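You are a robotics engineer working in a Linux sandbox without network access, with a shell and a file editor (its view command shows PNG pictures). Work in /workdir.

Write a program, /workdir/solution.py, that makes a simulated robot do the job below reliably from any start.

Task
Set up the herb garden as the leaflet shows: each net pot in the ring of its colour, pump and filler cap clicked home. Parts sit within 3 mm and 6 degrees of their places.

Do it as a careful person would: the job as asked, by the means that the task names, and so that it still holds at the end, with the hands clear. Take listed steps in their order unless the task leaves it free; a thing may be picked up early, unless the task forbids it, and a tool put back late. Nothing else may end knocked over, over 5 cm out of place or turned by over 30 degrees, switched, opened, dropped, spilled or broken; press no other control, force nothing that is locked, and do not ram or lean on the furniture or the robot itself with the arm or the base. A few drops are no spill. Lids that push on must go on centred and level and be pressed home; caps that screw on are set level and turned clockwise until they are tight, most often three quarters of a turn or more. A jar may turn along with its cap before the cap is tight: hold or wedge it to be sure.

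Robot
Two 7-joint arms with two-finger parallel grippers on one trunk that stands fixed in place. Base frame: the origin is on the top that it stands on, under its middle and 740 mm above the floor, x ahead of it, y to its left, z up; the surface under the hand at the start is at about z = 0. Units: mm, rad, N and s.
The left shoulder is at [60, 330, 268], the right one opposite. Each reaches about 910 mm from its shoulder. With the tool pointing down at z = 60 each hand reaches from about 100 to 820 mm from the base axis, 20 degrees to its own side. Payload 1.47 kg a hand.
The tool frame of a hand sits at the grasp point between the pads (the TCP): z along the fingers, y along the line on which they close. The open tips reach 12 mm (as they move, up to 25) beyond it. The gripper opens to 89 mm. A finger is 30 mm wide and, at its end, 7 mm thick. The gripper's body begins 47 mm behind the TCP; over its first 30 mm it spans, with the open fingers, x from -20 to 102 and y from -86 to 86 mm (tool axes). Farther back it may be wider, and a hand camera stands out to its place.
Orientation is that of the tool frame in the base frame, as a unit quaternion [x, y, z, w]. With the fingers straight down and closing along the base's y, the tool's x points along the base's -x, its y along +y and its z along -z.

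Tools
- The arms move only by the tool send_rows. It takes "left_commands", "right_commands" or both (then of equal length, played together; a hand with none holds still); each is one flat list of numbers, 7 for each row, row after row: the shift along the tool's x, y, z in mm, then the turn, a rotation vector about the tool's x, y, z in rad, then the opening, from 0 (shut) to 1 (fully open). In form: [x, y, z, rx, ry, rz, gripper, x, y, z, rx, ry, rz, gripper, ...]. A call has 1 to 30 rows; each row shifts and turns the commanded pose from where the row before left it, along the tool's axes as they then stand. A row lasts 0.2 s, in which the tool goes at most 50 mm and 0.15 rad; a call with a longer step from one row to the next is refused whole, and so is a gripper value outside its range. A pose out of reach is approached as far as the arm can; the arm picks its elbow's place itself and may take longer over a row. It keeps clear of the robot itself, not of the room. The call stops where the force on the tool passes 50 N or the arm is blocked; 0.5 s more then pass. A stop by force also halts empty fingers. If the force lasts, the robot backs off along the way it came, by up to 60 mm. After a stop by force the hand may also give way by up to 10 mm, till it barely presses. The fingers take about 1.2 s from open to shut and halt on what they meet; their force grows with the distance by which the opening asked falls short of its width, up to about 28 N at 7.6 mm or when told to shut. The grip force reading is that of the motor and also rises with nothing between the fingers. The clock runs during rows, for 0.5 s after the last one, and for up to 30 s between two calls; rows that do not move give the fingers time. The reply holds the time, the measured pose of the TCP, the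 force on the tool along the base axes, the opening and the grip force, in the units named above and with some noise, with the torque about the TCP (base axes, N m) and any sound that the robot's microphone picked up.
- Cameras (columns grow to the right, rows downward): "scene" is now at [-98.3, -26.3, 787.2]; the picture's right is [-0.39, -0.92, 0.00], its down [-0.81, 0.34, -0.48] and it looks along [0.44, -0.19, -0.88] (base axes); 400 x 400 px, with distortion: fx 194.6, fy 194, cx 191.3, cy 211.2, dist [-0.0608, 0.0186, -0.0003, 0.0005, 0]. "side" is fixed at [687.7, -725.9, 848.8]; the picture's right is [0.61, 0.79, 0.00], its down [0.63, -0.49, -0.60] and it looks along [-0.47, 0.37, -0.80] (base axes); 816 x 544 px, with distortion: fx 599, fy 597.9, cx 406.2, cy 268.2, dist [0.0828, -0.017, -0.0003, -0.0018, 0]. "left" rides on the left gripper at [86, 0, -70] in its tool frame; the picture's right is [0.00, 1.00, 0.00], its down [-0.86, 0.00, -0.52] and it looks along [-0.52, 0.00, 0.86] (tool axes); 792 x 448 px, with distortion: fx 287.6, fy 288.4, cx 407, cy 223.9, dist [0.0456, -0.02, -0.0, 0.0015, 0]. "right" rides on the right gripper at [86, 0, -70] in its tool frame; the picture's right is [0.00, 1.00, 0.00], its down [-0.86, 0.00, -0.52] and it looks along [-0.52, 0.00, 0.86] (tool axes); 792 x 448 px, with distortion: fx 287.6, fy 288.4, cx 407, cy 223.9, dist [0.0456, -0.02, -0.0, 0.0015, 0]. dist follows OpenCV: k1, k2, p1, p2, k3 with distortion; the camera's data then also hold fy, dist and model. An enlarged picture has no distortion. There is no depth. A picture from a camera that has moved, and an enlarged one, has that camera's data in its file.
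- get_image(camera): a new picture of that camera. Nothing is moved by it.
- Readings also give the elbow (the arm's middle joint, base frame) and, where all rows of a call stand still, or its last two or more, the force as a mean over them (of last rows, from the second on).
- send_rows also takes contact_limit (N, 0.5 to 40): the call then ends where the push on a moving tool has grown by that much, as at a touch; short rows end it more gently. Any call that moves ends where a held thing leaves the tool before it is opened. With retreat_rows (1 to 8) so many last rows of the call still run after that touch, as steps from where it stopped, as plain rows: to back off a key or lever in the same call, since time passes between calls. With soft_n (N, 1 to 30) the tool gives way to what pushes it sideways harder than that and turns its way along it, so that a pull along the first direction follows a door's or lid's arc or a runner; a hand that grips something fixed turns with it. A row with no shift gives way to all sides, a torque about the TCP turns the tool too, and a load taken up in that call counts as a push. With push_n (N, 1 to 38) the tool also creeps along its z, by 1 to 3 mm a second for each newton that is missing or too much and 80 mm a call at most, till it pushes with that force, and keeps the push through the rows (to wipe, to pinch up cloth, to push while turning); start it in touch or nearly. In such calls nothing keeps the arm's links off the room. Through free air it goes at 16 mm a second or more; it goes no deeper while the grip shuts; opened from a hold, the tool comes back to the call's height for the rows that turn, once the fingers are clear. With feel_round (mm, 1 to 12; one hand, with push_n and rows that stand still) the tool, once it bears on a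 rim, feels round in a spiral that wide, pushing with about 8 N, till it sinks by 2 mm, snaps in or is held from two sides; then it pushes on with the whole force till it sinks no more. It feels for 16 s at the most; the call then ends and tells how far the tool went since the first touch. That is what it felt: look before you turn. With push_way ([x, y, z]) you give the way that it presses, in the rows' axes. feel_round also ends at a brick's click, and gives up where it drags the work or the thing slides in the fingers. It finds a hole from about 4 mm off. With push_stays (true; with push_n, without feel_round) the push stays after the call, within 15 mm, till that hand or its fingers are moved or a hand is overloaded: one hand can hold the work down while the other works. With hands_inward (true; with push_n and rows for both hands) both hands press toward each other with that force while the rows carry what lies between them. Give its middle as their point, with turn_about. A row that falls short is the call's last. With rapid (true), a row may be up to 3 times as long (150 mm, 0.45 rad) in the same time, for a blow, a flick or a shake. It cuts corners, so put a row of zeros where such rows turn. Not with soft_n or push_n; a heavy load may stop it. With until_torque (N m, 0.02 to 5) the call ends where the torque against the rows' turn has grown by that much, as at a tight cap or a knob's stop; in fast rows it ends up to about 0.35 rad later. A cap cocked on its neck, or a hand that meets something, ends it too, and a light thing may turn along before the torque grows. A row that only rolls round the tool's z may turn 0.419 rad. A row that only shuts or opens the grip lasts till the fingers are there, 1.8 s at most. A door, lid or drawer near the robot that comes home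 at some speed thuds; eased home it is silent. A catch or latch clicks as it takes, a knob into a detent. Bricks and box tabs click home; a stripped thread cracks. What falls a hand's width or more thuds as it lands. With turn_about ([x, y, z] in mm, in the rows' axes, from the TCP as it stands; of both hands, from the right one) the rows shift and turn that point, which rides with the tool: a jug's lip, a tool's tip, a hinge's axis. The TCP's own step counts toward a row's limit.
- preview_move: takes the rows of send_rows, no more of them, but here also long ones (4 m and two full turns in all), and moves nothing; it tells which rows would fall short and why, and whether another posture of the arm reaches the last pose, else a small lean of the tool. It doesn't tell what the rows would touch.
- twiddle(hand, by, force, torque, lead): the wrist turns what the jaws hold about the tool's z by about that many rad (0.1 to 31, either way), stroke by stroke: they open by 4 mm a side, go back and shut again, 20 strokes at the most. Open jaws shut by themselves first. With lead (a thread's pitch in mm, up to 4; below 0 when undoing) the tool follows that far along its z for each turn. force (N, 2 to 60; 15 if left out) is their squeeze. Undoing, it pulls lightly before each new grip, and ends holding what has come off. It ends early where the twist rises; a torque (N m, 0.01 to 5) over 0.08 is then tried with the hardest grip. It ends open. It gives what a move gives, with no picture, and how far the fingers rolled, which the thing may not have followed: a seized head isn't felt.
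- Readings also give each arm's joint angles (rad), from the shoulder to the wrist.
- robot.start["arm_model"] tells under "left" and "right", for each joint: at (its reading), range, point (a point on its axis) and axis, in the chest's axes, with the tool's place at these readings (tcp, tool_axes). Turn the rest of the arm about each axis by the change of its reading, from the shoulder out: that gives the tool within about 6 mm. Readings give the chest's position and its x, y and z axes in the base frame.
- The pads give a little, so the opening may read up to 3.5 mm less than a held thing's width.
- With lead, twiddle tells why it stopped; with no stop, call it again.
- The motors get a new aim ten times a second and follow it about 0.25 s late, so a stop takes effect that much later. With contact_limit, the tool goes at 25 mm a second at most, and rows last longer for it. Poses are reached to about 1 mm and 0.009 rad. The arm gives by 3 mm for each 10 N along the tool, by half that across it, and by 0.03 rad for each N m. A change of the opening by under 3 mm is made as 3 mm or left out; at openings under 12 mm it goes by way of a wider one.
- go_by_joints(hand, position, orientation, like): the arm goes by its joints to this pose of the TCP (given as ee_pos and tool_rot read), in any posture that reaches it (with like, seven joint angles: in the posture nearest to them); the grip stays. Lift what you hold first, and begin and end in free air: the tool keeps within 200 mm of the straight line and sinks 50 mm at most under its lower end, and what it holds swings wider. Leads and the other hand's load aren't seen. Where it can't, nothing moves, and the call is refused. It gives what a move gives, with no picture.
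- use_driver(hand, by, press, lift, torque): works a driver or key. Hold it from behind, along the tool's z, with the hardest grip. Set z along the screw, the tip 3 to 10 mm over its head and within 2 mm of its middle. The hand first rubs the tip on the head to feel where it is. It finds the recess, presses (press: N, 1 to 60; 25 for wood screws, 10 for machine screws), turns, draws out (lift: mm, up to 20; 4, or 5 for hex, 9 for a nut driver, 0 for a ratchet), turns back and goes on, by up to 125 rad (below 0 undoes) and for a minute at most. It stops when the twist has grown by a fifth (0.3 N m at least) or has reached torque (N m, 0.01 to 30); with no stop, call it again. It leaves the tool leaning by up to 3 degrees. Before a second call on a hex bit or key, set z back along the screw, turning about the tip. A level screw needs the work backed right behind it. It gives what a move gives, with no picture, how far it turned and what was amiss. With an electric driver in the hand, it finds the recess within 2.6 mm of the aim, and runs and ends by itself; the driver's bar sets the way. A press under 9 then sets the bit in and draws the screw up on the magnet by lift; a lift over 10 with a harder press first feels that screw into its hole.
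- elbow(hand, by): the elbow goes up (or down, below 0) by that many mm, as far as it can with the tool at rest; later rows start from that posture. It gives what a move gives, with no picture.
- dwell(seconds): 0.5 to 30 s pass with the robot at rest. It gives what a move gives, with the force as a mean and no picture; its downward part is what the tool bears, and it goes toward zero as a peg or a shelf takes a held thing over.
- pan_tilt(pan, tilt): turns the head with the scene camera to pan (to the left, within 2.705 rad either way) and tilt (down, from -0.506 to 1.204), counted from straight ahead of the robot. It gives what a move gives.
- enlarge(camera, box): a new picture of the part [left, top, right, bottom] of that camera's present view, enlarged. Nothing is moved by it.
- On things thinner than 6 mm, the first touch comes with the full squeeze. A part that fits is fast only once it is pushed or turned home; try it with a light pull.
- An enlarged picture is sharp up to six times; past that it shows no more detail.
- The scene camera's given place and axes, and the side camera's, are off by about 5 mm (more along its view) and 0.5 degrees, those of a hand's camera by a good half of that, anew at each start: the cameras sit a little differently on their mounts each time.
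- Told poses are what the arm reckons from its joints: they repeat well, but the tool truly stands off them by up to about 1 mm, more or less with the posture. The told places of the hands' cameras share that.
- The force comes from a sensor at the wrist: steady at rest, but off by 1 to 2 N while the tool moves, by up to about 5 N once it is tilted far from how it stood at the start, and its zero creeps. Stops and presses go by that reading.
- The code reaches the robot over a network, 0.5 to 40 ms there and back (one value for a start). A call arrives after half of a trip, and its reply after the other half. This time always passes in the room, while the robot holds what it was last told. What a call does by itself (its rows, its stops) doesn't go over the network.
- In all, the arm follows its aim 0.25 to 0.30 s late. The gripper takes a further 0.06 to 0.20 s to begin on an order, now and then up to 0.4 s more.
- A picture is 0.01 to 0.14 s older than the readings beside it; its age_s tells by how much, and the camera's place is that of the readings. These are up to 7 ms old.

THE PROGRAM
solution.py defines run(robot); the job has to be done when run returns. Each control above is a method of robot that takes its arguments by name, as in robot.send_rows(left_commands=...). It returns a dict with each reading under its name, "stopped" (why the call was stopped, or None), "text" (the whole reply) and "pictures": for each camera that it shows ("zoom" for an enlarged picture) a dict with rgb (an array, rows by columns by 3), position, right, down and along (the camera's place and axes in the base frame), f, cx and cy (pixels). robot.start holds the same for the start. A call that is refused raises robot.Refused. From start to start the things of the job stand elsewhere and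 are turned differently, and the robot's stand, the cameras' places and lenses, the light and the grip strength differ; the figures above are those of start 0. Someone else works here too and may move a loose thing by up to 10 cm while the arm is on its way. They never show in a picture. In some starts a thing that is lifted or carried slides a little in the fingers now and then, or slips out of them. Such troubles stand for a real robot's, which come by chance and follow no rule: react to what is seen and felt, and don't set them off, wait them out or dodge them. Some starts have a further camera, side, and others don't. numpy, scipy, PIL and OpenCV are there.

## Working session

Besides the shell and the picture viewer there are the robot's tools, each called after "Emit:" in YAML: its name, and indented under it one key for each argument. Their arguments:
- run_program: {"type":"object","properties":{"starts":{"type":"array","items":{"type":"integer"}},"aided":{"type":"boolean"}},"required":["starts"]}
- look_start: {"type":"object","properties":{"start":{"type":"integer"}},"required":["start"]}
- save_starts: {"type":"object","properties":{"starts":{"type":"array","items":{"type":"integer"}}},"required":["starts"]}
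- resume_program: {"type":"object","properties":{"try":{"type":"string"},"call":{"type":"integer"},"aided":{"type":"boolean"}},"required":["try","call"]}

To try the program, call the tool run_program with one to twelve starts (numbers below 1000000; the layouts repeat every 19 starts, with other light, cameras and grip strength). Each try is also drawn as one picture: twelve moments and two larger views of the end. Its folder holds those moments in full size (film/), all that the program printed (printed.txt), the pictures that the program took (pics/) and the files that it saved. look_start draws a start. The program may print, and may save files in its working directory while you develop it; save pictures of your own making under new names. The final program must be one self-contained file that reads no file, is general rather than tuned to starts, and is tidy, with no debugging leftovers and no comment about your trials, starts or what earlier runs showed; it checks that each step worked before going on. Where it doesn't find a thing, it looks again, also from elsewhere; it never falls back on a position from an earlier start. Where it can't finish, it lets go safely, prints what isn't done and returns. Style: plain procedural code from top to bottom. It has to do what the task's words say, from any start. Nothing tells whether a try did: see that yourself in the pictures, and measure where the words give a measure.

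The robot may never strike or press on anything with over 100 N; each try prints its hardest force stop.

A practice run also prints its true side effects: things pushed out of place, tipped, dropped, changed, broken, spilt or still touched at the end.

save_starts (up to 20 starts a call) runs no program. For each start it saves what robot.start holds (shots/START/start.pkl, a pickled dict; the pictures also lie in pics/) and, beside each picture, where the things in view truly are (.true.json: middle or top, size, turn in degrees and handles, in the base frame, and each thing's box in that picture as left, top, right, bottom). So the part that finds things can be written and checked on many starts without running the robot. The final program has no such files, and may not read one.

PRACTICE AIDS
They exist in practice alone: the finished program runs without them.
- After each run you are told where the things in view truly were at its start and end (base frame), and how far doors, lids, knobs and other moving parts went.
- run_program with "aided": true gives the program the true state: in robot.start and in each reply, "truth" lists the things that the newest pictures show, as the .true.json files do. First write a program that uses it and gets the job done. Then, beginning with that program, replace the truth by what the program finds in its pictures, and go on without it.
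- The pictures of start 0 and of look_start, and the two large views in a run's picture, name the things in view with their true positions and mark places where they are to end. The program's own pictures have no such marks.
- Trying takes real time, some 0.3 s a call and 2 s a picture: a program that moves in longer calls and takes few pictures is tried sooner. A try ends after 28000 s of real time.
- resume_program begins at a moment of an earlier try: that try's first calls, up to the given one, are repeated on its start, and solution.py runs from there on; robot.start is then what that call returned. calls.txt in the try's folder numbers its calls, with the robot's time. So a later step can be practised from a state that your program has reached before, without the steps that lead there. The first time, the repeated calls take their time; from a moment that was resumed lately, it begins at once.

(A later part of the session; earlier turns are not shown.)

View /workdir/pics/a.png

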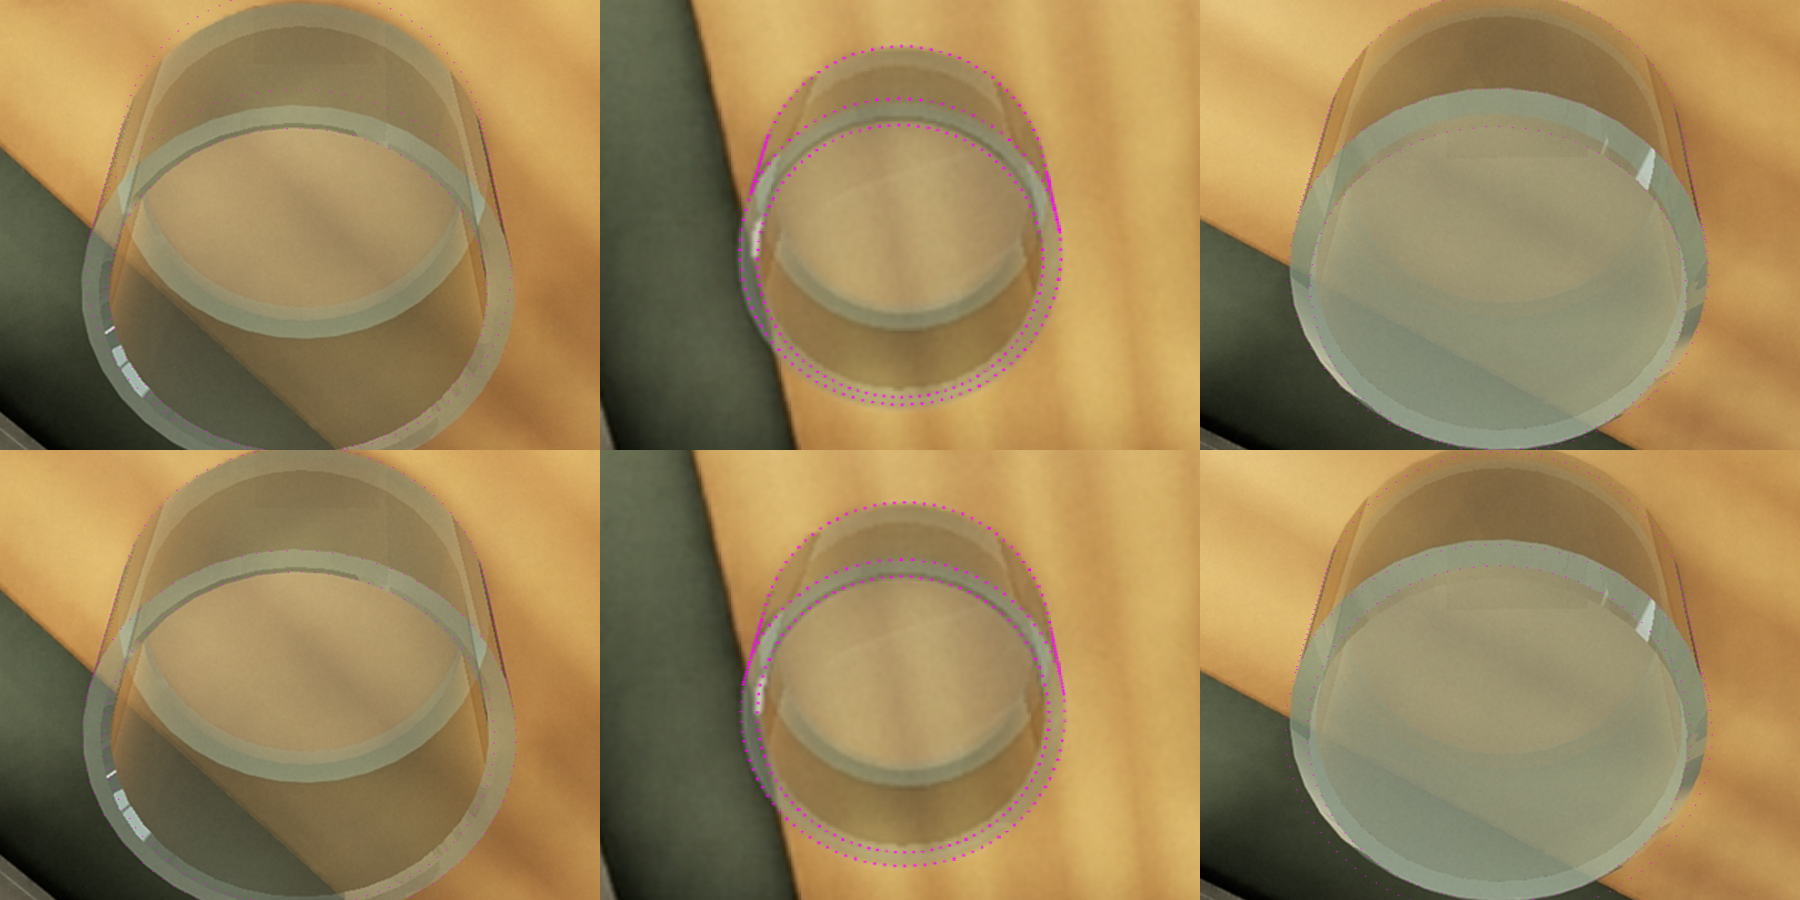

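```bash
cd /workdir; wc -l src/*.py; cat src/a_base.py src/b_fit.py
```

```text
  239 src/a_base.py
  215 src/b_fit.py
  217 src/c_find.py
  117 src/d_move.py
  385 src/e_world.py
  200 src/f_plan.py
  368 src/g_hand.py
 1741 total
"""Sets up the herb garden: float, pump, deck, pots, plugs, domes, cap, post, lamp.

Every part is found and measured by fitting its shape to the edges in pictures of the hand cameras.
Poses are 4 x 4 matrices in the base frame; lengths are in mm and angles in rad.
"""
import re
from contextlib import suppress
from itertools import product
from types import SimpleNamespace

import cv2
import numpy as np
from numpy.linalg import inv as inverse
from scipy.linalg import block_diag
from scipy.optimize import least_squares, linear_sum_assignment
from scipy.spatial import ConvexHull
from scipy.spatial.transform import Rotation

UP = np.array([0.0, 0.0, 1.0])
DOWN = np.diag([-1.0, 1.0, -1.0])
HANDS = ("left", "right")
OTHER = {"left": "right", "right": "left"}
SIDE = {"left": 1, "right": -1}
SHOULDER = {"left": np.array([60.0, 330.0]), "right": np.array([60.0, -330.0])}
FULL_WIDTH = 88.8

state = SimpleNamespace()


class Trouble(Exception):
    """A step did not work out, but may do so at another try."""


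class Hopeless(Exception):
    """The job cannot be finished."""


# ---------------------------------------------------------------- poses

def rot(vector):
    return Rotation.from_rotvec(np.asarray(vector, float)).as_matrix()


def rotvec(matrix):
    return Rotation.from_matrix(matrix[:3, :3]).as_rotvec()


def about_z(angle):
    return rot([0, 0, angle])


def about_y(angle):
    return rot([0, angle, 0])


def frame(position=(0, 0, 0), axes=None):
    pose = np.eye(4)
    pose[:3, 3] = position
    if axes is not None:
        pose[:3, :3] = axes
    return pose


def apply(pose, points):
    return np.asarray(points, float) @ pose[:3, :3].T + pose[:3, 3]


def shifted(pose, by):
    return frame(pose[:3, 3] + by, pose[:3, :3])


def unit(vector):
    return vector / np.maximum(np.linalg.norm(vector, axis=-1, keepdims=True), 1e-9)


def wrap(angle):
    return (angle + np.pi) % (2 * np.pi) - np.pi


def turn_between(a, b):
    """The rotation vector that takes direction a to direction b the shortest way."""
    axis = np.cross(a, b)
    return unit(axis) * np.arctan2(np.linalg.norm(axis), np.dot(a, b))


def angle_between(a, b):
    return np.linalg.norm(rotvec(a @ inverse(b)))


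def heading(pose):
    return np.arctan2(pose[1, 0], pose[0, 0])


def lean(pose):
    """The angle between a part's own z axis and the vertical."""
    return np.arccos(np.clip(pose[2, 2], -1, 1))


def grid(xs, ys, zs=(0.0,)):
    return np.stack(np.meshgrid(xs, ys, zs, indexing="ij"), -1).reshape(-1, 3).astype(float)


# ---------------------------------------------------------------- shapes

def block(x0, x1, y0, y1, z0, z1):
    return grid((x0, x1), (y0, y1), (z0, z1))


def circle(radius, z, x=0.0, y=0.0, count=32):
    angles = np.arange(count) * 2 * np.pi / count
    return np.stack([x + radius * np.cos(angles), y + radius * np.sin(angles), np.full(count, float(z))], 1)


def rectangle(x0, x1, y0, y1, z):
    return np.array([(x0, y0, z), (x1, y0, z), (x1, y1, z), (x0, y1, z)], float)


def lathe(*profile, x=0.0, y=0.0):
    return np.vstack([circle(radius, z, x, y) for radius, z in profile])


def hull_planes(corners):
    return np.unique(ConvexHull(corners).equations.round(5), axis=0)


def make_shape(solids, holes=(), spacing=1.5, white=False):
    """Samples the edges of convex solids and of holes or marks in their level faces.

    The top faces of a white shape are brighter than whatever borders on them.
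    """
    edges = []
    for corners in solids:
        hull = ConvexHull(corners)
        for face, (triangle, neighbours) in enumerate(zip(hull.simplices, hull.neighbors)):
            for k, other in enumerate(neighbours):
                first, second = hull.equations[face, :3], hull.equations[other, :3]
                if other > face and first @ second < 0.9999:
                    off_top = second if first[2] > 0.99 else first if second[2] > 0.99 else 0 * UP
                    edges.append((*corners[np.delete(triangle, k)], first, second, off_top))
    for outline in holes:
        facing = -UP if outline[0, 2] == np.vstack(solids)[:, 2].min() else UP
        edges += [(a, b, facing, facing, np.cross(UP, unit(b - a))) for a, b in zip(outline, np.roll(outline, -1, 0))]
    samples = []
    for a, b, *normals in edges:
        count = max(1, round(np.linalg.norm(b - a) / spacing))
        samples += [(a + (b - a) * (k + 0.5) / count, unit(b - a), *normals) for k in range(count)]
    points, ways, first, second, off_top = np.array(samples).transpose(1, 0, 2)
    bend = (first * second).sum(1)
    corners, hulls = np.vstack(solids), [hull_planes(solid) for solid in solids]
    inside, skin = [], [points[::max(1, round(3 / spacing))]]
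    for solid, planes in zip(solids, hulls):
        low, high = solid.min(0), solid.max(0)
        filling = grid(*(np.linspace(a, b, int((b - a) / (2 * spacing)) + 3) for a, b in zip(low, high)))
        heights = filling @ planes[:, :3].T + planes[:, 3]
        depth = -heights.max(1)
        inside.append(filling[depth > 1])
        skin.append((filling + depth[:, None] * planes[heights.argmax(1), :3])[(depth > -0.01) & (depth < spacing)])
    return {"points": points, "ways": ways, "first": first, "second": second, "darker": off_top * white,
            "sharp": (bend < 0.9) | (bend > 0.99995), "solids": solids, "corners": corners,
            "hulls": hulls, "inside": np.vstack(inside), "skin": np.vstack(skin),
            "middle": (corners.min(0) + corners.max(0)) / 2, "radius": np.linalg.norm(np.ptp(corners, axis=0)) / 2}


def hidden(hulls, eye, points):
    """Which points lie behind any of the convex hulls as seen from the eye."""
    result = np.zeros(len(points), bool)
    for planes in hulls:
        start = planes[:, :3] @ eye + planes[:, 3] + 0.05
        slope = (points - eye) @ planes[:, :3].T
        crossing = -start / np.where(np.abs(slope) < 1e-9, 1e-9, slope)
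        enter = np.where(slope < -1e-9, crossing, 0).max(1)
        leave = np.where(slope >= -1e-9, crossing, 1).min(1)
        result |= (enter < leave) & (enter < 0.999)
    return result


# Tank, deck and lamp have x towards their back and y along their length. The origin lies in the middle of a
# part's foot; that of the lamp lies on its top, over the socket.
RING_Y = (84.0, 28.0, -28.0, -84.0)
RING_X = 18.0
POT_COLOURS = ("yellow", "orange", "green", "purple")
FLOOR_Z, LEDGE_Z, RIM_Z = 8.0, 56.0, 64.5
CUP_AT = (-32.0, 100.0, FLOOR_Z)
PEG_AT = (-32.0, -50.0, FLOOR_Z)
FILLER_AT = (-33.0, -100.0, 5.0)
SOCKET_X, SOCKET_Z = 72.5, 20.0

SHAPES = {
    "tank": make_shape(
        [block(-60, -56, -130, 130, 4, RIM_Z), block(56, 60, -130, 130, 4, RIM_Z),
         block(-60, 60, -130, -126, 4, RIM_Z), block(-60, 60, 126, 130, 4, RIM_Z),
         block(-58, 58, -128, 128, 5, FLOOR_Z), block(60, 85, -12.5, 12.5, 4, RIM_Z),
         block(-56, 56, 120, 126, 4, LEDGE_Z), block(-56, 56, -126, -120, 4, LEDGE_Z),
         lathe((15.6, FLOOR_Z), (15.6, 22), x=CUP_AT[0], y=CUP_AT[1]),
         lathe((4, FLOOR_Z), (4, 17), (3.2, 18), x=PEG_AT[0], y=PEG_AT[1])],
        [rectangle(SOCKET_X - 8.3, SOCKET_X + 8.3, -8.3, 8.3, RIM_Z), circle(13.4, 22, *CUP_AT[:2]),
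         rectangle(-56, 56, -120, 120, FLOOR_Z + 0.1)[::-1]],
        spacing=3, white=True),
    "deck": make_shape(
        [block(-54.8, 54.8, -124.8, 124.8, 0, 5), block(-49.6, -38.4, -34.5, 34.5, 5, 22.5)],
        [circle(radius, 5, RING_X, y) for radius in (27, 18.8) for y in RING_Y]
        + [circle(4.8, 5, *CUP_AT[:2]), circle(9, 5, *FILLER_AT[:2])], spacing=3),
    "lamp": make_shape(
        [block(-75.5, -35.5, -109.7, 109.7, -13.6, 0), block(-35.5, 12.3, -12.3, 12.3, -14, 0),
         block(-12.3, 12.3, -12.3, 12.3, -38, -14)], [rectangle(-58.5, -52.5, -100, 100, 0)], spacing=3, white=True),
    "post": make_shape([np.vstack([block(-8, 8, -8, 8, 1.4, 168.6), block(-6.6, 6.6, -6.6, 6.6, 0, 170)])], spacing=2),
    "float": make_shape([lathe((12, 0), (12, 25.5), (8, 29.5)), lathe((3, 29.5), (3, 67.7), (1, 70))]),
    "pump": make_shape([lathe((16, 0), (16, 26.5), (14.5, 28)), lathe((5, 28), (5, 39), (4, 40))]),
    "pot": make_shape([lathe((13.1, 0), (18, 34)), lathe((21.2, 34), (21.2, 44))], [circle(16.65, 44)]),
    "plug": make_shape([lathe((10.2, 0), (14.2, 36), (14.2, 54))], [circle(4, 54)]),
    "dome": make_shape([lathe((25, 0), (25, 32.5), (22, 36))], [circle(22.5, 0)]),
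    "cap": make_shape([lathe((8.8, 0), (8.8, 5.3)), lathe((12.4, 5.3), (12.4, 16.5), (11, 18))]),
    "leaflet": make_shape([np.vstack([block(0, 150, -210, 210, 0, 3), block(140, 150, -210, 210, 285, 290)])],
                          spacing=8),
    "rack": make_shape([block(-14, 14, -14, 14, 0, 30), block(-110, -20, 35, 45, 0, 25),
                        block(-110, -20, 155, 165, 0, 25)], spacing=3),
    "column": make_shape([lathe((64, 0), (64, 12)), lathe((50, 12), (50, 160)), lathe((62, 160), (62, 330))], spacing=8),
    "pole": make_shape([lathe((50, 0), (50, 110)), lathe((18, 110), (18, 600))], spacing=8),
}


def tip_reach(width):
    """How far the fingertips reach beyond the TCP at an opening: they move on an arc."""
    return np.sqrt(55 ** 2 - (width / 2 - 9) ** 2) - 30.6


def finger_boxes(width, widest=None):
    """Boxes (tool frame) that hold the fingers and their links at all openings from width to widest."""
    inner, outer = width / 2, (widest or width) / 2
    tip, back = tip_reach(max(width, 18)), tip_reach(widest or width)
    one = [(-15, 15, inner, outer + 7, back - 41, tip), (-10, 10, inner, outer + 14, back - 42, tip - 9),
           (-12, 12, inner + 2, outer + 24, back - 55, tip - 38),
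           (-10, 10, inner + 10, min(outer + 52, 86), back - 85, tip - 52)]
    return one + [(x0, x1, -y1, -y0, z0, z1) for x0, x1, y0, y1, z0, z1 in one]


BODY_BOXES = [(-24, 24, -52, 52, -85, -47), (-38, 38, -55, 55, -185, -85), (-56, -30, -22, 22, -119, -79),
              (-48, 48, -48, 48, -300, -185)]
CAMERA_BOXES = [(72, 108, -14, 14, -100, -65), (30, 80, -8, 8, -130, -85)]


# ---------------------------------------------------------------- fitting shapes to pictures

def camera_pose(picture):
    axes = np.stack([picture["right"], picture["down"], picture["along"]], 1)
    return frame(picture["position"], Rotation.from_matrix(axes).as_matrix())


def make_view(hand, picture):
    """An enlarged (undistorted) picture with all that is needed to measure in it.

    The camera is placed by the tool's reading, so that pictures and moves share one frame.
    """
    tool = tool_pose(hand)
    told = frame(apply(tool, state.camera_on_tool[hand][:3, 3]), camera_pose(picture)[:3, :3])
    own = [block(*np.add(box, (-1, 1) * 3)) for box in finger_boxes(jaw_width(hand)) + BODY_BOXES[:1]]
    return {"hand": hand, "told": told, "tool": tool, "own": [hull_planes(box) for box in own],
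            "fingers": [apply(tool, box) for box in own],
            "f": picture["f"], "centre": np.array([picture["cx"], picture["cy"]]), "rgb": picture["rgb"],
            "smooth": cv2.GaussianBlur(picture["rgb"].astype(np.float32), (0, 0), 0.8)}


def camera(view):
    return view["told"] @ state.mount[view["hand"]]


def project(view, points):
    local = apply(inverse(camera(view)), points)
    return view["centre"] + view["f"] * local[..., :2] / np.maximum(local[..., 2:], 1)


def in_sight(view, points, blockers=()):
    """Which points are in the picture and neither behind the hand nor behind a blocker (kind, pose)."""
    pixels = project(view, points)
    result = (pixels > 3).all(1) & (pixels < np.array(view["rgb"].shape[1::-1]) - 4).all(1)
    eye = camera(view)[:3, 3]
    for hulls, pose in [(view["own"], view["tool"])] + [(SHAPES[kind]["hulls"], pose) for kind, pose in blockers]:
        if result.any():
            back = inverse(pose)
            result[result] = ~hidden(hulls, apply(back, eye), apply(back, points[result]))
    return result


def in_the_way(kind, pose, views, things):
    """Those of the things (kind, pose) that may hide some of a part in the views."""
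    centre, radius = middle(kind, pose), SHAPES[kind]["radius"]
    sight = np.vstack([np.linspace(centre, camera(view)[:3, 3], 20) for view in views])
    return [(other, at) for other, at in things if other != "dome"
            and np.linalg.norm(sight - middle(other, at), axis=1).min() < radius + SHAPES[other]["radius"] + 10]


def edges_in_view(kind, pose, view, blockers=()):
    """The edge samples of a part that a view shows, or None.

    "rate" is how many pixels an edge moves along its normal for each mm that its point moves.
    """
    shape, seen_from = SHAPES[kind], camera(view)
    rays = apply(inverse(pose), seen_from[:3, 3]) - shape["points"]
    first, second = (rays * shape["first"]).sum(1) > 0, (rays * shape["second"]).sum(1) > 0
    chosen = np.flatnonzero((first != second) | (first & shape["sharp"]))
    chosen = chosen[in_sight(view, apply(pose, shape["points"][chosen]), [(kind, pose), *blockers])]
    if len(chosen) < 8:
        return None
    points = apply(pose, shape["points"][chosen])
    pixels = project(view, points)
    along, darker = (project(view, points + 0.1 * shape[key][chosen] @ pose[:3, :3].T) - pixels
                     for key in ("ways", "darker"))
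    normals = unit(along)[:, ::-1] * [-1, 1]
    local = apply(inverse(seen_from), points)
    rate = view["f"] / local[:, 2:] * np.column_stack([normals, -(normals * local[:, :2]).sum(1) / local[:, 2]])
    return {"points": points, "pixels": pixels, "normals": normals, "rate": rate @ seen_from[:3, :3].T,
            "falling": np.sign((darker * normals).sum(1)), "scale": view["f"] / np.median(local[:, 2])}


def edge_strengths(view, edges, count, step=1.0):
    """The change of colour across each edge sample, at offsets of -count to count steps along its normal."""
    offsets = np.arange(-count - 1, count + 2)[None, :, None] * step
    normals = edges["normals"]
    line = edges["pixels"][:, None] + offsets * normals[:, None]
    colours = sum(cv2.remap(view["smooth"], (line + beside * normals[:, None, ::-1] * [1, -1]).astype(np.float32),
                            None, cv2.INTER_LINEAR, borderMode=cv2.BORDER_REPLICATE) for beside in (-1.5, 0, 1.5))
    change = (colours[:, 2:] - colours[:, :-2]) / 6
    falling = edges["falling"][:, None]
    return np.where(falling == 0, np.linalg.norm(change, axis=2), np.maximum(0, -falling * change.sum(2) / 1.7))


def edge_offsets(view, edges, count):
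    """For each edge sample, the offset (pixels) of the likeliest edge near it, and how sure that edge is."""
    strength = edge_strengths(view, edges, count + 1)
    inner, offsets = strength[:, 1:-1], np.arange(-count, count + 1)
    peaks = (inner >= strength[:, :-2]) & (inner > strength[:, 2:]) & (inner > 1.5)
    merit = peaks * np.sqrt(np.minimum(inner, 20)) * np.exp(-0.5 * (offsets / (0.6 * count)) ** 2)
    rows, best = np.arange(len(merit)), merit.argmax(1)
    before, peak, after = (strength[rows, best + k] for k in range(3))
    found = merit[rows, best] > 0
    offset = offsets[best] + 0.5 * (before - after) / np.minimum(before - 2 * peak + after, -1e-6)
    return found * offset, found * np.minimum(peak / 6, 1)


def doubt(shift, turn, shift_axes=np.eye(3), turn_axes=np.eye(3)):
    """How far a pose may be off (one standard deviation): shifts along and turns about the given axes."""
    return block_diag(shift_axes[:3, :3] * shift, turn_axes[:3, :3] * turn)


def middle(kind, pose):
    return apply(pose, SHAPES[kind]["middle"])


def nudged(kind, pose, twist):
    """The pose shifted by twist[:3] and turned by twist[3:] about the part's middle."""
    axes = rot(twist[3:]) @ pose[:3, :3]
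    return frame(middle(kind, pose) + twist[:3] - axes @ SHAPES[kind]["middle"], axes)


def twist_rates(edges, about):
    return np.hstack([edges["rate"], np.cross(edges["points"] - about, edges["rate"])])


def rough_fit(kind, pose, views, spread, blockers=()):
    """Searches the whole spread, by random trials that narrow down, for the pose whose edges match best."""
    count, rates, tables = 24, [], []
    for view in views:
        edges = edges_in_view(kind, pose, view, blockers)
        if edges:
            rate = twist_rates(edges, middle(kind, pose)) @ spread
            step = max(0.6, 3 * np.percentile(np.linalg.norm(rate, axis=1), 90) / count)
            strength = edge_strengths(view, edges, count, step)
            rates.append(rate / step)
            tables.append(strength / (strength + 5 * max(1, step)))
    if not rates:
        return pose
    every = slice(None, None, 1 + sum(map(len, rates)) // 500)
    rates, table = np.vstack(rates)[every], np.vstack(tables)[every].astype(np.float32)
    best, chance = np.zeros((1, 6)), np.random.default_rng(0)
    for blur, width in ((2.0, 1.0), (1.3, 0.4), (0.8, 0.15), (0.5, 0.06)):
        trials = best[chance.integers(len(best), size=1200)] + width * chance.normal(size=(1200, 6))
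        columns = np.clip(np.rint(trials @ rates.T).astype(int) + count, 0, 2 * count)
        merit = cv2.GaussianBlur(table, (13, 1), blur)[np.arange(len(rates)), columns].mean(1)
        best = trials[np.argsort(0.002 * (trials ** 2).sum(1) - merit)[:15]]
    return nudged(kind, pose, spread @ best[0])


def edge_weights(edges, offset, sure, count):
    """Robust weights; all the samples of one view together count as about twenty independent ones."""
    noise = max(0.35, 0.08 * edges["scale"])
    return sure / (1 + (3 * offset / count) ** 2) ** 2 * min(1, 20 / len(sure)) / noise ** 2


def fit(kind, guess, views, spread, blockers=(), rough=1):
    """The pose, within about the spread of the guess, at which the part's edges lie on those in the views."""
    pose = guess
    for k in range(rough):
        pose = rough_fit(kind, pose, views, spread * 0.4 ** k, blockers)
    off = np.linalg.pinv(spread) @ np.r_[middle(kind, pose) - middle(kind, guess), rotvec(pose @ inverse(guess))]
    for count in (5, 4, 3, 3):
        matrix, vector = np.eye(6), -off
        for view in views:
            edges = edges_in_view(kind, pose, view, blockers)
            if edges:
                offset, sure = edge_offsets(view, edges, count)
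                rates = twist_rates(edges, middle(kind, pose)) @ spread
                weighted = rates.T * edge_weights(edges, offset, sure, count)
                matrix, vector = matrix + weighted @ rates, vector + weighted @ offset
        off = off + np.linalg.solve(matrix, vector)
        pose = nudged(kind, guess, spread @ off)
    return pose


def edge_support(kind, pose, views, blockers=()):
    """The share of the part's visible edges that the views confirm; each view may be a little off as a whole."""
    votes, total = 0, 10
    for view in views:
        edges = edges_in_view(kind, pose, view, blockers)
        if edges:
            slack = max(1.0, 0.35 * edges["scale"])
            offset, sure = edge_offsets(view, edges, int(2 * slack) + 2)
            shifts = grid(*[np.linspace(-1.2, 1.2, 7) * slack] * 2)[:, :2]
            votes += ((np.abs(offset - shifts @ edges["normals"].T) < 0.8 * slack) @ np.minimum(1, 2 * sure)).max()
            total += len(offset)
    return votes / total


def calibrate(hand, tank, views):
    """Works out how a hand's camera truly sits on its mount, from views of the tank from all sides."""
    limits = np.r_[3, 3, 5, 0.006, 0.006, 0.006, 20, 20, 0.1]
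    marks = rectangle(-60, 60, -100, 100, RIM_Z)
    singles = [fit("tank", tank, [view], doubt((4, 4, 5), (0.002, 0.002, 0.012)), rough=2) for view in views]
    targets = [project(view, apply(single, marks)) for view, single in zip(views, singles)]

    def use(unknowns):
        state.mount[hand] = frame(unknowns[:3], rot(unknowns[3:6]))
        return nudged("tank", tank, np.r_[unknowns[6:8], 0, 0, 0, unknowns[8]])

    def mark_misses(unknowns):
        points = apply(use(unknowns), marks)
        return np.r_[np.ravel([project(view, points) for view in views]) - np.ravel(targets), unknowns / limits]

    def edge_misses(unknowns, matches):
        pose = use(unknowns)
        return np.concatenate([weights * ((project(view, apply(pose, points)) - pixels) * normals).sum(1)
                               for view, points, pixels, normals, weights in matches] + [unknowns / limits])

    unknowns = least_squares(mark_misses, np.zeros(9), loss="cauchy", x_scale=limits).x
    for count in (4, 3, 3):
        pose, matches = use(unknowns), []
        for view in views:
            edges = edges_in_view("tank", pose, view)
            if edges:
                offset, sure = edge_offsets(view, edges, count)
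                matches.append((view, apply(inverse(pose), edges["points"]),
                                edges["pixels"] + offset[:, None] * edges["normals"], edges["normals"],
                                np.sqrt(edge_weights(edges, offset, sure, count))))
        unknowns = least_squares(edge_misses, unknowns, x_scale=limits, args=(matches,)).x
    return use(unknowns)
```

```bash
cd /workdir; cat src/c_find.py src/d_move.py
```

```text
# ---------------------------------------------------------------- finding the parts

CELL = 2.0
PLAN_X, PLAN_Y = np.arange(-60, 700, CELL), np.arange(-820, 820, CELL)

# Ranges of hue (degrees), saturation and value, once the tank has been made white.
COLOURS = {
    "green": [(95, 150, 0.4, 1, 0.04, 9)],
    "purple": [(250, 310, 0.4, 1, 0.03, 9)],
    "yellow": [(43, 72, 0.52, 1, 0.25, 9), (31, 43, 0.78, 1, 0.2, 9)],
    "orange": [(4, 33, 0.7, 1, 0.2, 9)],
    "red": [(-14, 8, 0.5, 1, 0.22, 9)],
    "brown": [(5, 28, 0.35, 0.92, 0.2, 0.56), (0, 35, 0.4, 1, 0.03, 0.2)],
    "blue": [(200, 240, 0.32, 1, 0.12, 9), (205, 235, 0.22, 1, 0.7, 9)],
    "black and blue": [(-30, 45, 0, 0.35, 0, 0.55), (180, 330, 0, 0.35, 0, 0.55), (-30, 330, 0, 0.8, 0, 0.16),
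                       (200, 240, 0.32, 1, 0.12, 9)],
    "white": [(-30, 330, 0, 0.2, 0.68, 9), (180, 260, 0, 0.35, 0.95, 9)],
    "white and green": [(-30, 330, 0, 0.2, 0.68, 9), (180, 260, 0, 0.35, 0.95, 9), (95, 150, 0.3, 1, 0.4, 9)],
}
# How far each kind of part leans in the ways in which it can come to rest.
RESTS = {"float": (0, 1.57), "pump": (0, 1.57), "pot": (0, 1.38, np.pi), "plug": (0, 1.455, np.pi),
         "dome": (0, 1.57, np.pi), "cap": (0, 1.57, np.pi), "lamp": (0, -0.35), "post": (1.57, 1.25, 0.9)}
# The parts without a colour of their own are found by their level edges. For each way of resting, the usual one
# first: the lean, the height of the foot above the ground and of those edges above the foot, the turns to try
# (degrees), the number of guesses, and by how much each may be turned.
OUTLINES = {"deck": [(0, 16, 5, range(-180, 180, 4), 2, (0.005, 0.005, 0.03)),
                     (0, 0, 5, range(-180, 180, 4), 2, (0.1, 0.1, 0.05))],
            "post": [(0, 4, 170, range(-45, 45, 10), 8, (0.005, 0.005, 0.1))],
            "dome": [(0, 2, 34, [0], 6, 0.1), (1.57, 2, 25, range(0, 180, 10), 6, 0.1)]}


def plan_point(index, z):
    return np.array([PLAN_X[index[0]], PLAN_Y[index[1]], z])


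def plan_cells(points):
    """Column and row in the plan."""
    return (points[..., 1::-1] - [PLAN_Y[0], PLAN_X[0]]) / CELL


def paint(image, outlines, value):
    for outline in outlines:
        cv2.fillConvexPoly(image, cv2.convexHull(np.clip(8 * outline, -1e6, 1e6).astype(np.int32)), value, shift=3)
    return image


def outlines_in(view, kind, pose):
    return [project(view, apply(pose, solid)) for solid in SHAPES[kind]["solids"]]


def from_above(view, image, z):
    """An image of the view redrawn on the level plane at height z, and the mask of what it covers."""
    lens = np.array([[view["f"], 0, view["centre"][0]], [0, view["f"], view["centre"][1]], [0, 0, 1]])
    to_pixels = lens @ inverse(camera(view))[:3] @ [[0, CELL, PLAN_X[0]], [CELL, 0, PLAN_Y[0]], [0, 0, z], [0, 0, 1]]
    free = paint(np.ones(image.shape[:2], np.float32), [project(view, box) for box in view["fingers"]], 0)
    flags = cv2.INTER_LINEAR | cv2.WARP_INVERSE_MAP
    drawn, covered = (cv2.warpPerspective(each, to_pixels, (len(PLAN_Y), len(PLAN_X)), flags=flags)
                      for each in (image, free))
    depth = np.add.outer(to_pixels[2, 1] * np.arange(len(PLAN_X)), to_pixels[2, 0] * np.arange(len(PLAN_Y)))
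    return drawn, cv2.erode(covered, np.ones((3, 3))) * (depth + to_pixels[2, 2] > 0) > 0.99


def peaks(scores, least, apart, most):
    """The indices of the highest scores that lie some way apart."""
    scores, found = scores.astype(np.float32), []
    while len(found) < most and scores.max() > least:
        found.append(np.unravel_index(scores.argmax(), scores.shape))
        cv2.circle(scores, (int(found[-1][1]), int(found[-1][0])), int(apart / CELL), -1, -1)
    return found


def colours_at(views, points, blockers):
    colours = []
    for view in views:
        columns, rows = project(view, points[in_sight(view, points, blockers)]).astype(int).T
        colours += list(view["smooth"][rows, columns])
    return np.reshape(colours, (-1, 3))


def white_point(views, tank):
    """The colour of the tank's floor where it is brightest without being overexposed."""
    floor = apply(tank, grid(np.arange(-50, 51, 10), np.arange(-110, 111, 10), [FLOOR_Z + 0.1]))
    colours = colours_at(views, floor, [("tank", tank)])
    colours = colours[np.argsort(colours.max(1) % 250)[-len(colours) // 10:]]
    return np.median(colours / colours.mean(1, keepdims=True), 0).astype(np.float32) ** 0.85


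def disc(diameter):
    return cv2.getStructuringElement(cv2.MORPH_ELLIPSE, (int(diameter / CELL) | 1,) * 2)


def map_table(views, tank):
    """Makes masks of the plan: where the table is, where it is bare and where boards lie on it."""
    around = apply(tank, grid([-80, 110, 130, 150], np.arange(-120, 121, 10)))
    votes = seen = 0
    for hand in HANDS:
        own = [view for view in views if view["hand"] == hand]
        colour = np.median(unit(colours_at(own, around, [("tank", tank)])), 0)
        for view in own:
            alike = np.linalg.norm(unit(view["smooth"]) - colour, axis=2) < 0.06
            drawn, covered = from_above(view, alike.astype(np.float32), 0)
            votes, seen = votes + drawn * covered, seen + covered
    state.bare = cv2.morphologyEx((votes > 0.6 * seen).astype(np.uint8), cv2.MORPH_OPEN, disc(30))
    table = paint(state.bare.copy(), [np.argwhere(state.bare)[:, ::-1]], 1)
    state.table = cv2.erode(table, disc(40), borderValue=0)
    state.boards = cv2.morphologyEx(table - state.bare, cv2.MORPH_OPEN, disc(90))


def colour_mask(view, colour):
    if "hsv" not in view:
        balanced = view["smooth"] / state.white[view["hand"]] / 255
        hue, saturation, value = cv2.split(cv2.cvtColor(balanced, cv2.COLOR_RGB2HSV))
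        view["hsv"] = cv2.merge([(hue + 30) % 360 - 30, saturation, value])
    return np.any([cv2.inRange(view["hsv"], limits[::2], limits[1::2]) for limits in COLOURS[colour]], 0)


def colour_plans(views, colour, z, blockers):
    """For each view, a plan that is positive where the colour is, negative where it is not and 0 where unknown."""
    plans = []
    for view in views:
        image = np.where(colour_mask(view, colour), 1, -0.7).astype(np.float32)
        for kind, pose in blockers:
            if in_sight(view, apply(pose, SHAPES[kind]["points"][::10])).any():
                paint(image, outlines_in(view, kind, pose), 0)
        eye = camera(view)[:3, 3]
        shrink = cv2.getRotationMatrix2D(tuple(plan_cells(eye)), 0, 1 - z / eye[2])
        over_table = cv2.warpAffine(state.table, shrink, state.table.shape[::-1])
        plans.append(np.multiply(*from_above(view, image, z)) * over_table)
    return np.array(plans)


def colour_share(kind, colour, pose, views, blockers):
    """The share of a part's silhouettes that has its colour."""
    inside = matching = 0
    for view in views:
        points = apply(pose, SHAPES[kind]["inside"])
        columns, rows = project(view, points[in_sight(view, points, blockers)]).round().astype(int).T
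        if len(rows):
            inside, matching = inside + len(rows), matching + colour_mask(view, colour)[rows, columns].sum()
    return matching / (inside + 5)


def resting(kind, spot, leaning, turn):
    """The pose of a part that rests with its middle over a spot of the ground."""
    axes = about_z(turn) @ about_y(leaning)
    return frame(spot - [*(axes @ SHAPES[kind]["middle"])[:2], (SHAPES[kind]["corners"] @ axes[2]).min()], axes)


def silhouette_match(kind, pose, views, plans, index, z, reach):
    """Shifts a pose, by up to reach cells, to where its silhouettes cover most of the colour; gives score and pose."""
    half = int(np.ptp(SHAPES[kind]["corners"], axis=0).max() / 2 / CELL) + 14
    size, total = 2 * (half + reach) + 1, 0
    for view, plan in zip(views, plans):
        eye = camera(view)[:3, 3]
        rays = [apply(pose, solid) - eye for solid in SHAPES[kind]["solids"]]
        outlines = [plan_cells(eye + ray * (z - eye[2]) / ray[:, 2:]) - index[::-1] + half for ray in rays]
        stencil = paint(np.zeros((2 * half + 1,) * 2, np.float32), outlines, 1)
        window = cv2.getRectSubPix(plan, (size, size), (float(index[1]), float(index[0])))
        total = total + cv2.matchTemplate(window, stencil, cv2.TM_CCORR) / len(views)
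    shift = CELL * (np.array(np.unravel_index(total.argmax(), total.shape)) - reach)
    return total.max(), shifted(pose, [*shift, 0])


def colour_guesses(kind, colour, views, ground, leanings, area, blockers):
    """For each patch of a part's colour, the score and the pose that explain it best at each leaning."""
    z, large = ground + 18, kind in ("lamp", "post")
    plans = colour_plans(views, colour, z, blockers)
    marks = colour_plans(views, colour.split()[-1], z, blockers) if " " in colour else plans
    share, marked = ((each > 0).sum(0) / ((each != 0).sum(0) + 1.0) for each in (plans, marks))
    patches = np.maximum(0, cv2.GaussianBlur(share, (0, 0), 5) - (not large) * cv2.GaussianBlur(share, (0, 0), 16))
    patches = np.sqrt(patches * (cv2.GaussianBlur(marked, (0, 0), 3) + 0.03))
    guesses = []
    for index in peaks(patches * area, 0.08, 110 if large else 30, 5):
        seeing = [k for k, plan in enumerate(plans)
                  if np.abs(cv2.getRectSubPix(plan, (9, 9), (float(index[1]), float(index[0])))).mean() > 0.1]
        for leaning in leanings if seeing else ():
            turns = np.radians(np.arange(0, 360, 8 if large else 20 if 0 < leaning < 3 else 360))
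            matches = [silhouette_match(kind, resting(kind, plan_point(index, ground), leaning, turn),
                                        [views[k] for k in seeing], plans[seeing], index, z, 55 if large else 12)
                       for turn in turns]
            for ends in ([matches] if len(turns) == 1 else opposite_ends(matches)):
                guesses.append(max(ends, key=lambda match: match[0]))
    return guesses


def opposite_ends(matches):
    """Splits matches at evenly spaced turns into those near the best one and those that face the other way."""
    best, count = int(np.argmax([score for score, _ in matches])), len(matches)
    return [[matches[(best + side + k) % count] for k in (-1, 0, 1)] for side in (0, count // 2)]


def outline_guesses(kind, views, rest, z, turns, area, most):
    """Poses, shifted and turned from a pose of rest, whose level edges at height z match those seen from above."""
    field, count = 0, 0.3
    for view in views:
        drawn, covered = from_above(view, view["smooth"], z)
        gx, gy = (cv2.Sobel(drawn, -1, *order, scale=1 / 8) for order in ((0, 1), (1, 0)))
        xx, yy, xy = (gx * gx).sum(2), (gy * gy).sum(2), (gx * gy).sum(2)
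        field = field + covered[..., None] * np.dstack([xx - yy, 2 * xy]) / (xx + yy + 9)[..., None]
        count = count + covered
    field = cv2.GaussianBlur((field / count[..., None]).astype(np.float32), (0, 0), 0.7)
    points, ways = apply(rest, SHAPES[kind]["points"]), SHAPES[kind]["ways"] @ rest[:3, :3].T
    level = (np.abs(points[:, 2] - z) < 4) & (np.abs(ways[:, 2]) < 0.1)
    half = int(np.linalg.norm(points[level, :2], axis=1).max() / CELL) + 2
    scores = []
    for turn in turns:
        cells = np.rint(points[level] @ about_z(turn).T / CELL).astype(int)[:, :2] + half
        doubled = 2 * (np.arctan2(ways[level, 1], ways[level, 0]) + turn)
        stencil = np.zeros((2 * half + 1, 2 * half + 1, 2), np.float32)
        np.add.at(stencil, tuple(cells.T), -np.column_stack([np.cos(doubled), np.sin(doubled)]) / level.sum())
        scores.append(sum(cv2.filter2D(field[..., k], -1, stencil[..., k], borderType=cv2.BORDER_CONSTANT)
                          for k in range(2)))
    scores = np.array(scores)
    return [frame(plan_point(index, 0), about_z(turns[scores[(slice(None), *index)].argmax()])) @ rest
            for index in peaks(scores.max(0) * area, 0.1, 20, most)]


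# ---------------------------------------------------------------- moving

def tool_pose(hand):
    return frame(state.reading[hand + "_ee_pos"], Rotation.from_quat(state.reading[hand + "_tool_rot"]).as_matrix())


def jaw_width(hand):
    return state.reading[hand + "_gripper_width"]


def pointing_down(position, yaw, pitch=0.0):
    """A tool pose; at yaw 0 the camera is on the robot's side of the fingers."""
    return frame(position, about_z(yaw) @ about_y(pitch) @ DOWN)


def polar(hand, pose):
    """Radius, azimuth and height round the hand's shoulder, the wrist's roll and the tool's lean (two numbers)."""
    x, y = pose[:2, 3] - SHOULDER[hand]
    azimuth, tilt = np.arctan2(y, x), turn_between(-UP, pose[:3, 2])
    roll = wrap(heading(rot(-tilt) @ pose[:3, :3] @ DOWN) - azimuth - np.pi)
    return np.array([np.hypot(x, y), azimuth, pose[2, 3], roll, *(about_z(-azimuth) @ tilt)[:2]])


def from_polar(hand, place):
    radius, azimuth, z, roll, *tilt = place
    x, y = SHOULDER[hand] + radius * np.array([np.cos(azimuth), np.sin(azimuth)])
    return frame((x, y, z), about_z(azimuth) @ rot([*tilt, 0]) @ about_z(roll + np.pi) @ DOWN)


def upright(hand, pose):
    """The nearest pose in easy reach with the fingers straight down."""
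    radius, azimuth, z, roll, *_ = polar(hand, pose)
    return from_polar(hand, (np.clip(radius, 260, 600), azimuth, z, roll, 0, 0))


def arc(hand, start, goal, step=40.0, turn=0.135):
    """Poses on a way round the shoulder, on which the wrist never rolls through its stop."""
    first = polar(hand, start)
    span = polar(hand, goal) - first
    length = np.linalg.norm([span[0], span[1] * (first[0] + max(span[0], 0)), span[2]])
    leaning = np.linalg.norm([first[4:], first[4:] + span[4:]], axis=1).max()
    angle = np.hypot(span[1] + span[3], np.linalg.norm(span[4:])) + leaning * min(abs(span[1]), abs(span[3]))
    count = int(max(length / step, angle / turn)) + 1
    return [from_polar(hand, first + span * k / count) for k in range(1, count + 1)]


def line(start, goal, step=40.0):
    shift, turn = goal[:3, 3] - start[:3, 3], rotvec(goal @ inverse(start))
    count = int(max(np.linalg.norm(shift) / step, np.linalg.norm(turn) / 0.135)) + 1
    return [frame(start[:3, 3] + shift * k / count, rot(turn * k / count) @ start[:3, :3])
            for k in range(1, count + 1)]


def commands(hand, poses):
    steps = [inverse(a) @ b for a, b in zip([state.aim[hand], *poses], poses)]
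    return {hand + "_commands": [float(x) for step in steps for x in (*step[:3, 3], *rotvec(step), state.opening[hand])]}


def play(hand, poses, **options):
    """Takes the tool through the poses; returns why it was stopped, if it was."""
    for first in range(0, len(poses), 30):
        batch = poses[first:first + 30]
        state.reading = state.robot.send_rows(**commands(hand, batch), **options)
        for sound in re.findall("snap|click|pop", state.reading["text"].partition("heard:")[2].split("\n")[0]):
            state.snapped = sound != "pop"
        miss = inverse(batch[-1]) @ tool_pose(hand)
        far = np.linalg.norm(miss[:3, 3]) > 2 or np.linalg.norm(rotvec(miss)) > 0.02
        share = 1.0 if far or state.reading["stopped"] else 0.3
        state.aim[hand] = batch[-1] @ frame(share * miss[:3, 3], rot(share * rotvec(miss)))
        if state.held and "left the tool" in (state.reading["stopped"] or ""):
            raise Trouble(f"the {state.held.part.name} has slipped out")
        if state.reading["stopped"]:
            return state.reading["stopped"]
    return None


def follow(hand, poses):
    """Takes the tool through the poses and makes sure that it has arrived."""
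    goal = poses[-1]
    for _ in range(3):
        stopped = play(hand, [*poses, goal])
        miss = inverse(goal) @ tool_pose(hand)
        distance, angle = np.linalg.norm(miss[:3, 3]), np.linalg.norm(rotvec(miss))
        if stopped or distance > 25 or angle > 0.15:
            break
        if distance < 2 and angle < 0.02:
            return
        poses = line(state.aim[hand], goal)
    raise Trouble(f"the {hand} hand did not arrive ({stopped or 'out of reach'})")


def in_reach(hand, *goals, skip=0):
    """Whether the arm can go to each of the goals in turn; the ways to the first skip of them do not count."""
    poses, counted = [state.aim[hand]], 1
    for k, goal in enumerate(goals):
        poses += arc(hand, poses[-1], goal, 150, 0.6)
        counted = len(poses) - 1 if k < skip else counted
    chosen = np.unique(np.linspace(1, len(poses) - 1, 30).round().astype(int))
    try:
        text = state.robot.preview_move(**commands(hand, [poses[k] for k in chosen]))["text"]
    except state.robot.Refused:
        return False
    if "fall short" not in text:
        return True
    rows = re.findall(r"\d+", text.split("fall short")[1].split("(")[0])
    return bool(rows) and all(chosen[int(row) - 1] < counted for row in rows)


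def set_jaws(hand, width):
    state.opening[hand] = float(np.clip(width / FULL_WIDTH, 0, 1))
    play(hand, [state.aim[hand]] * 2)


def at_height(pose, z):
    return shifted(pose, (z - pose[2, 3]) * UP)
```

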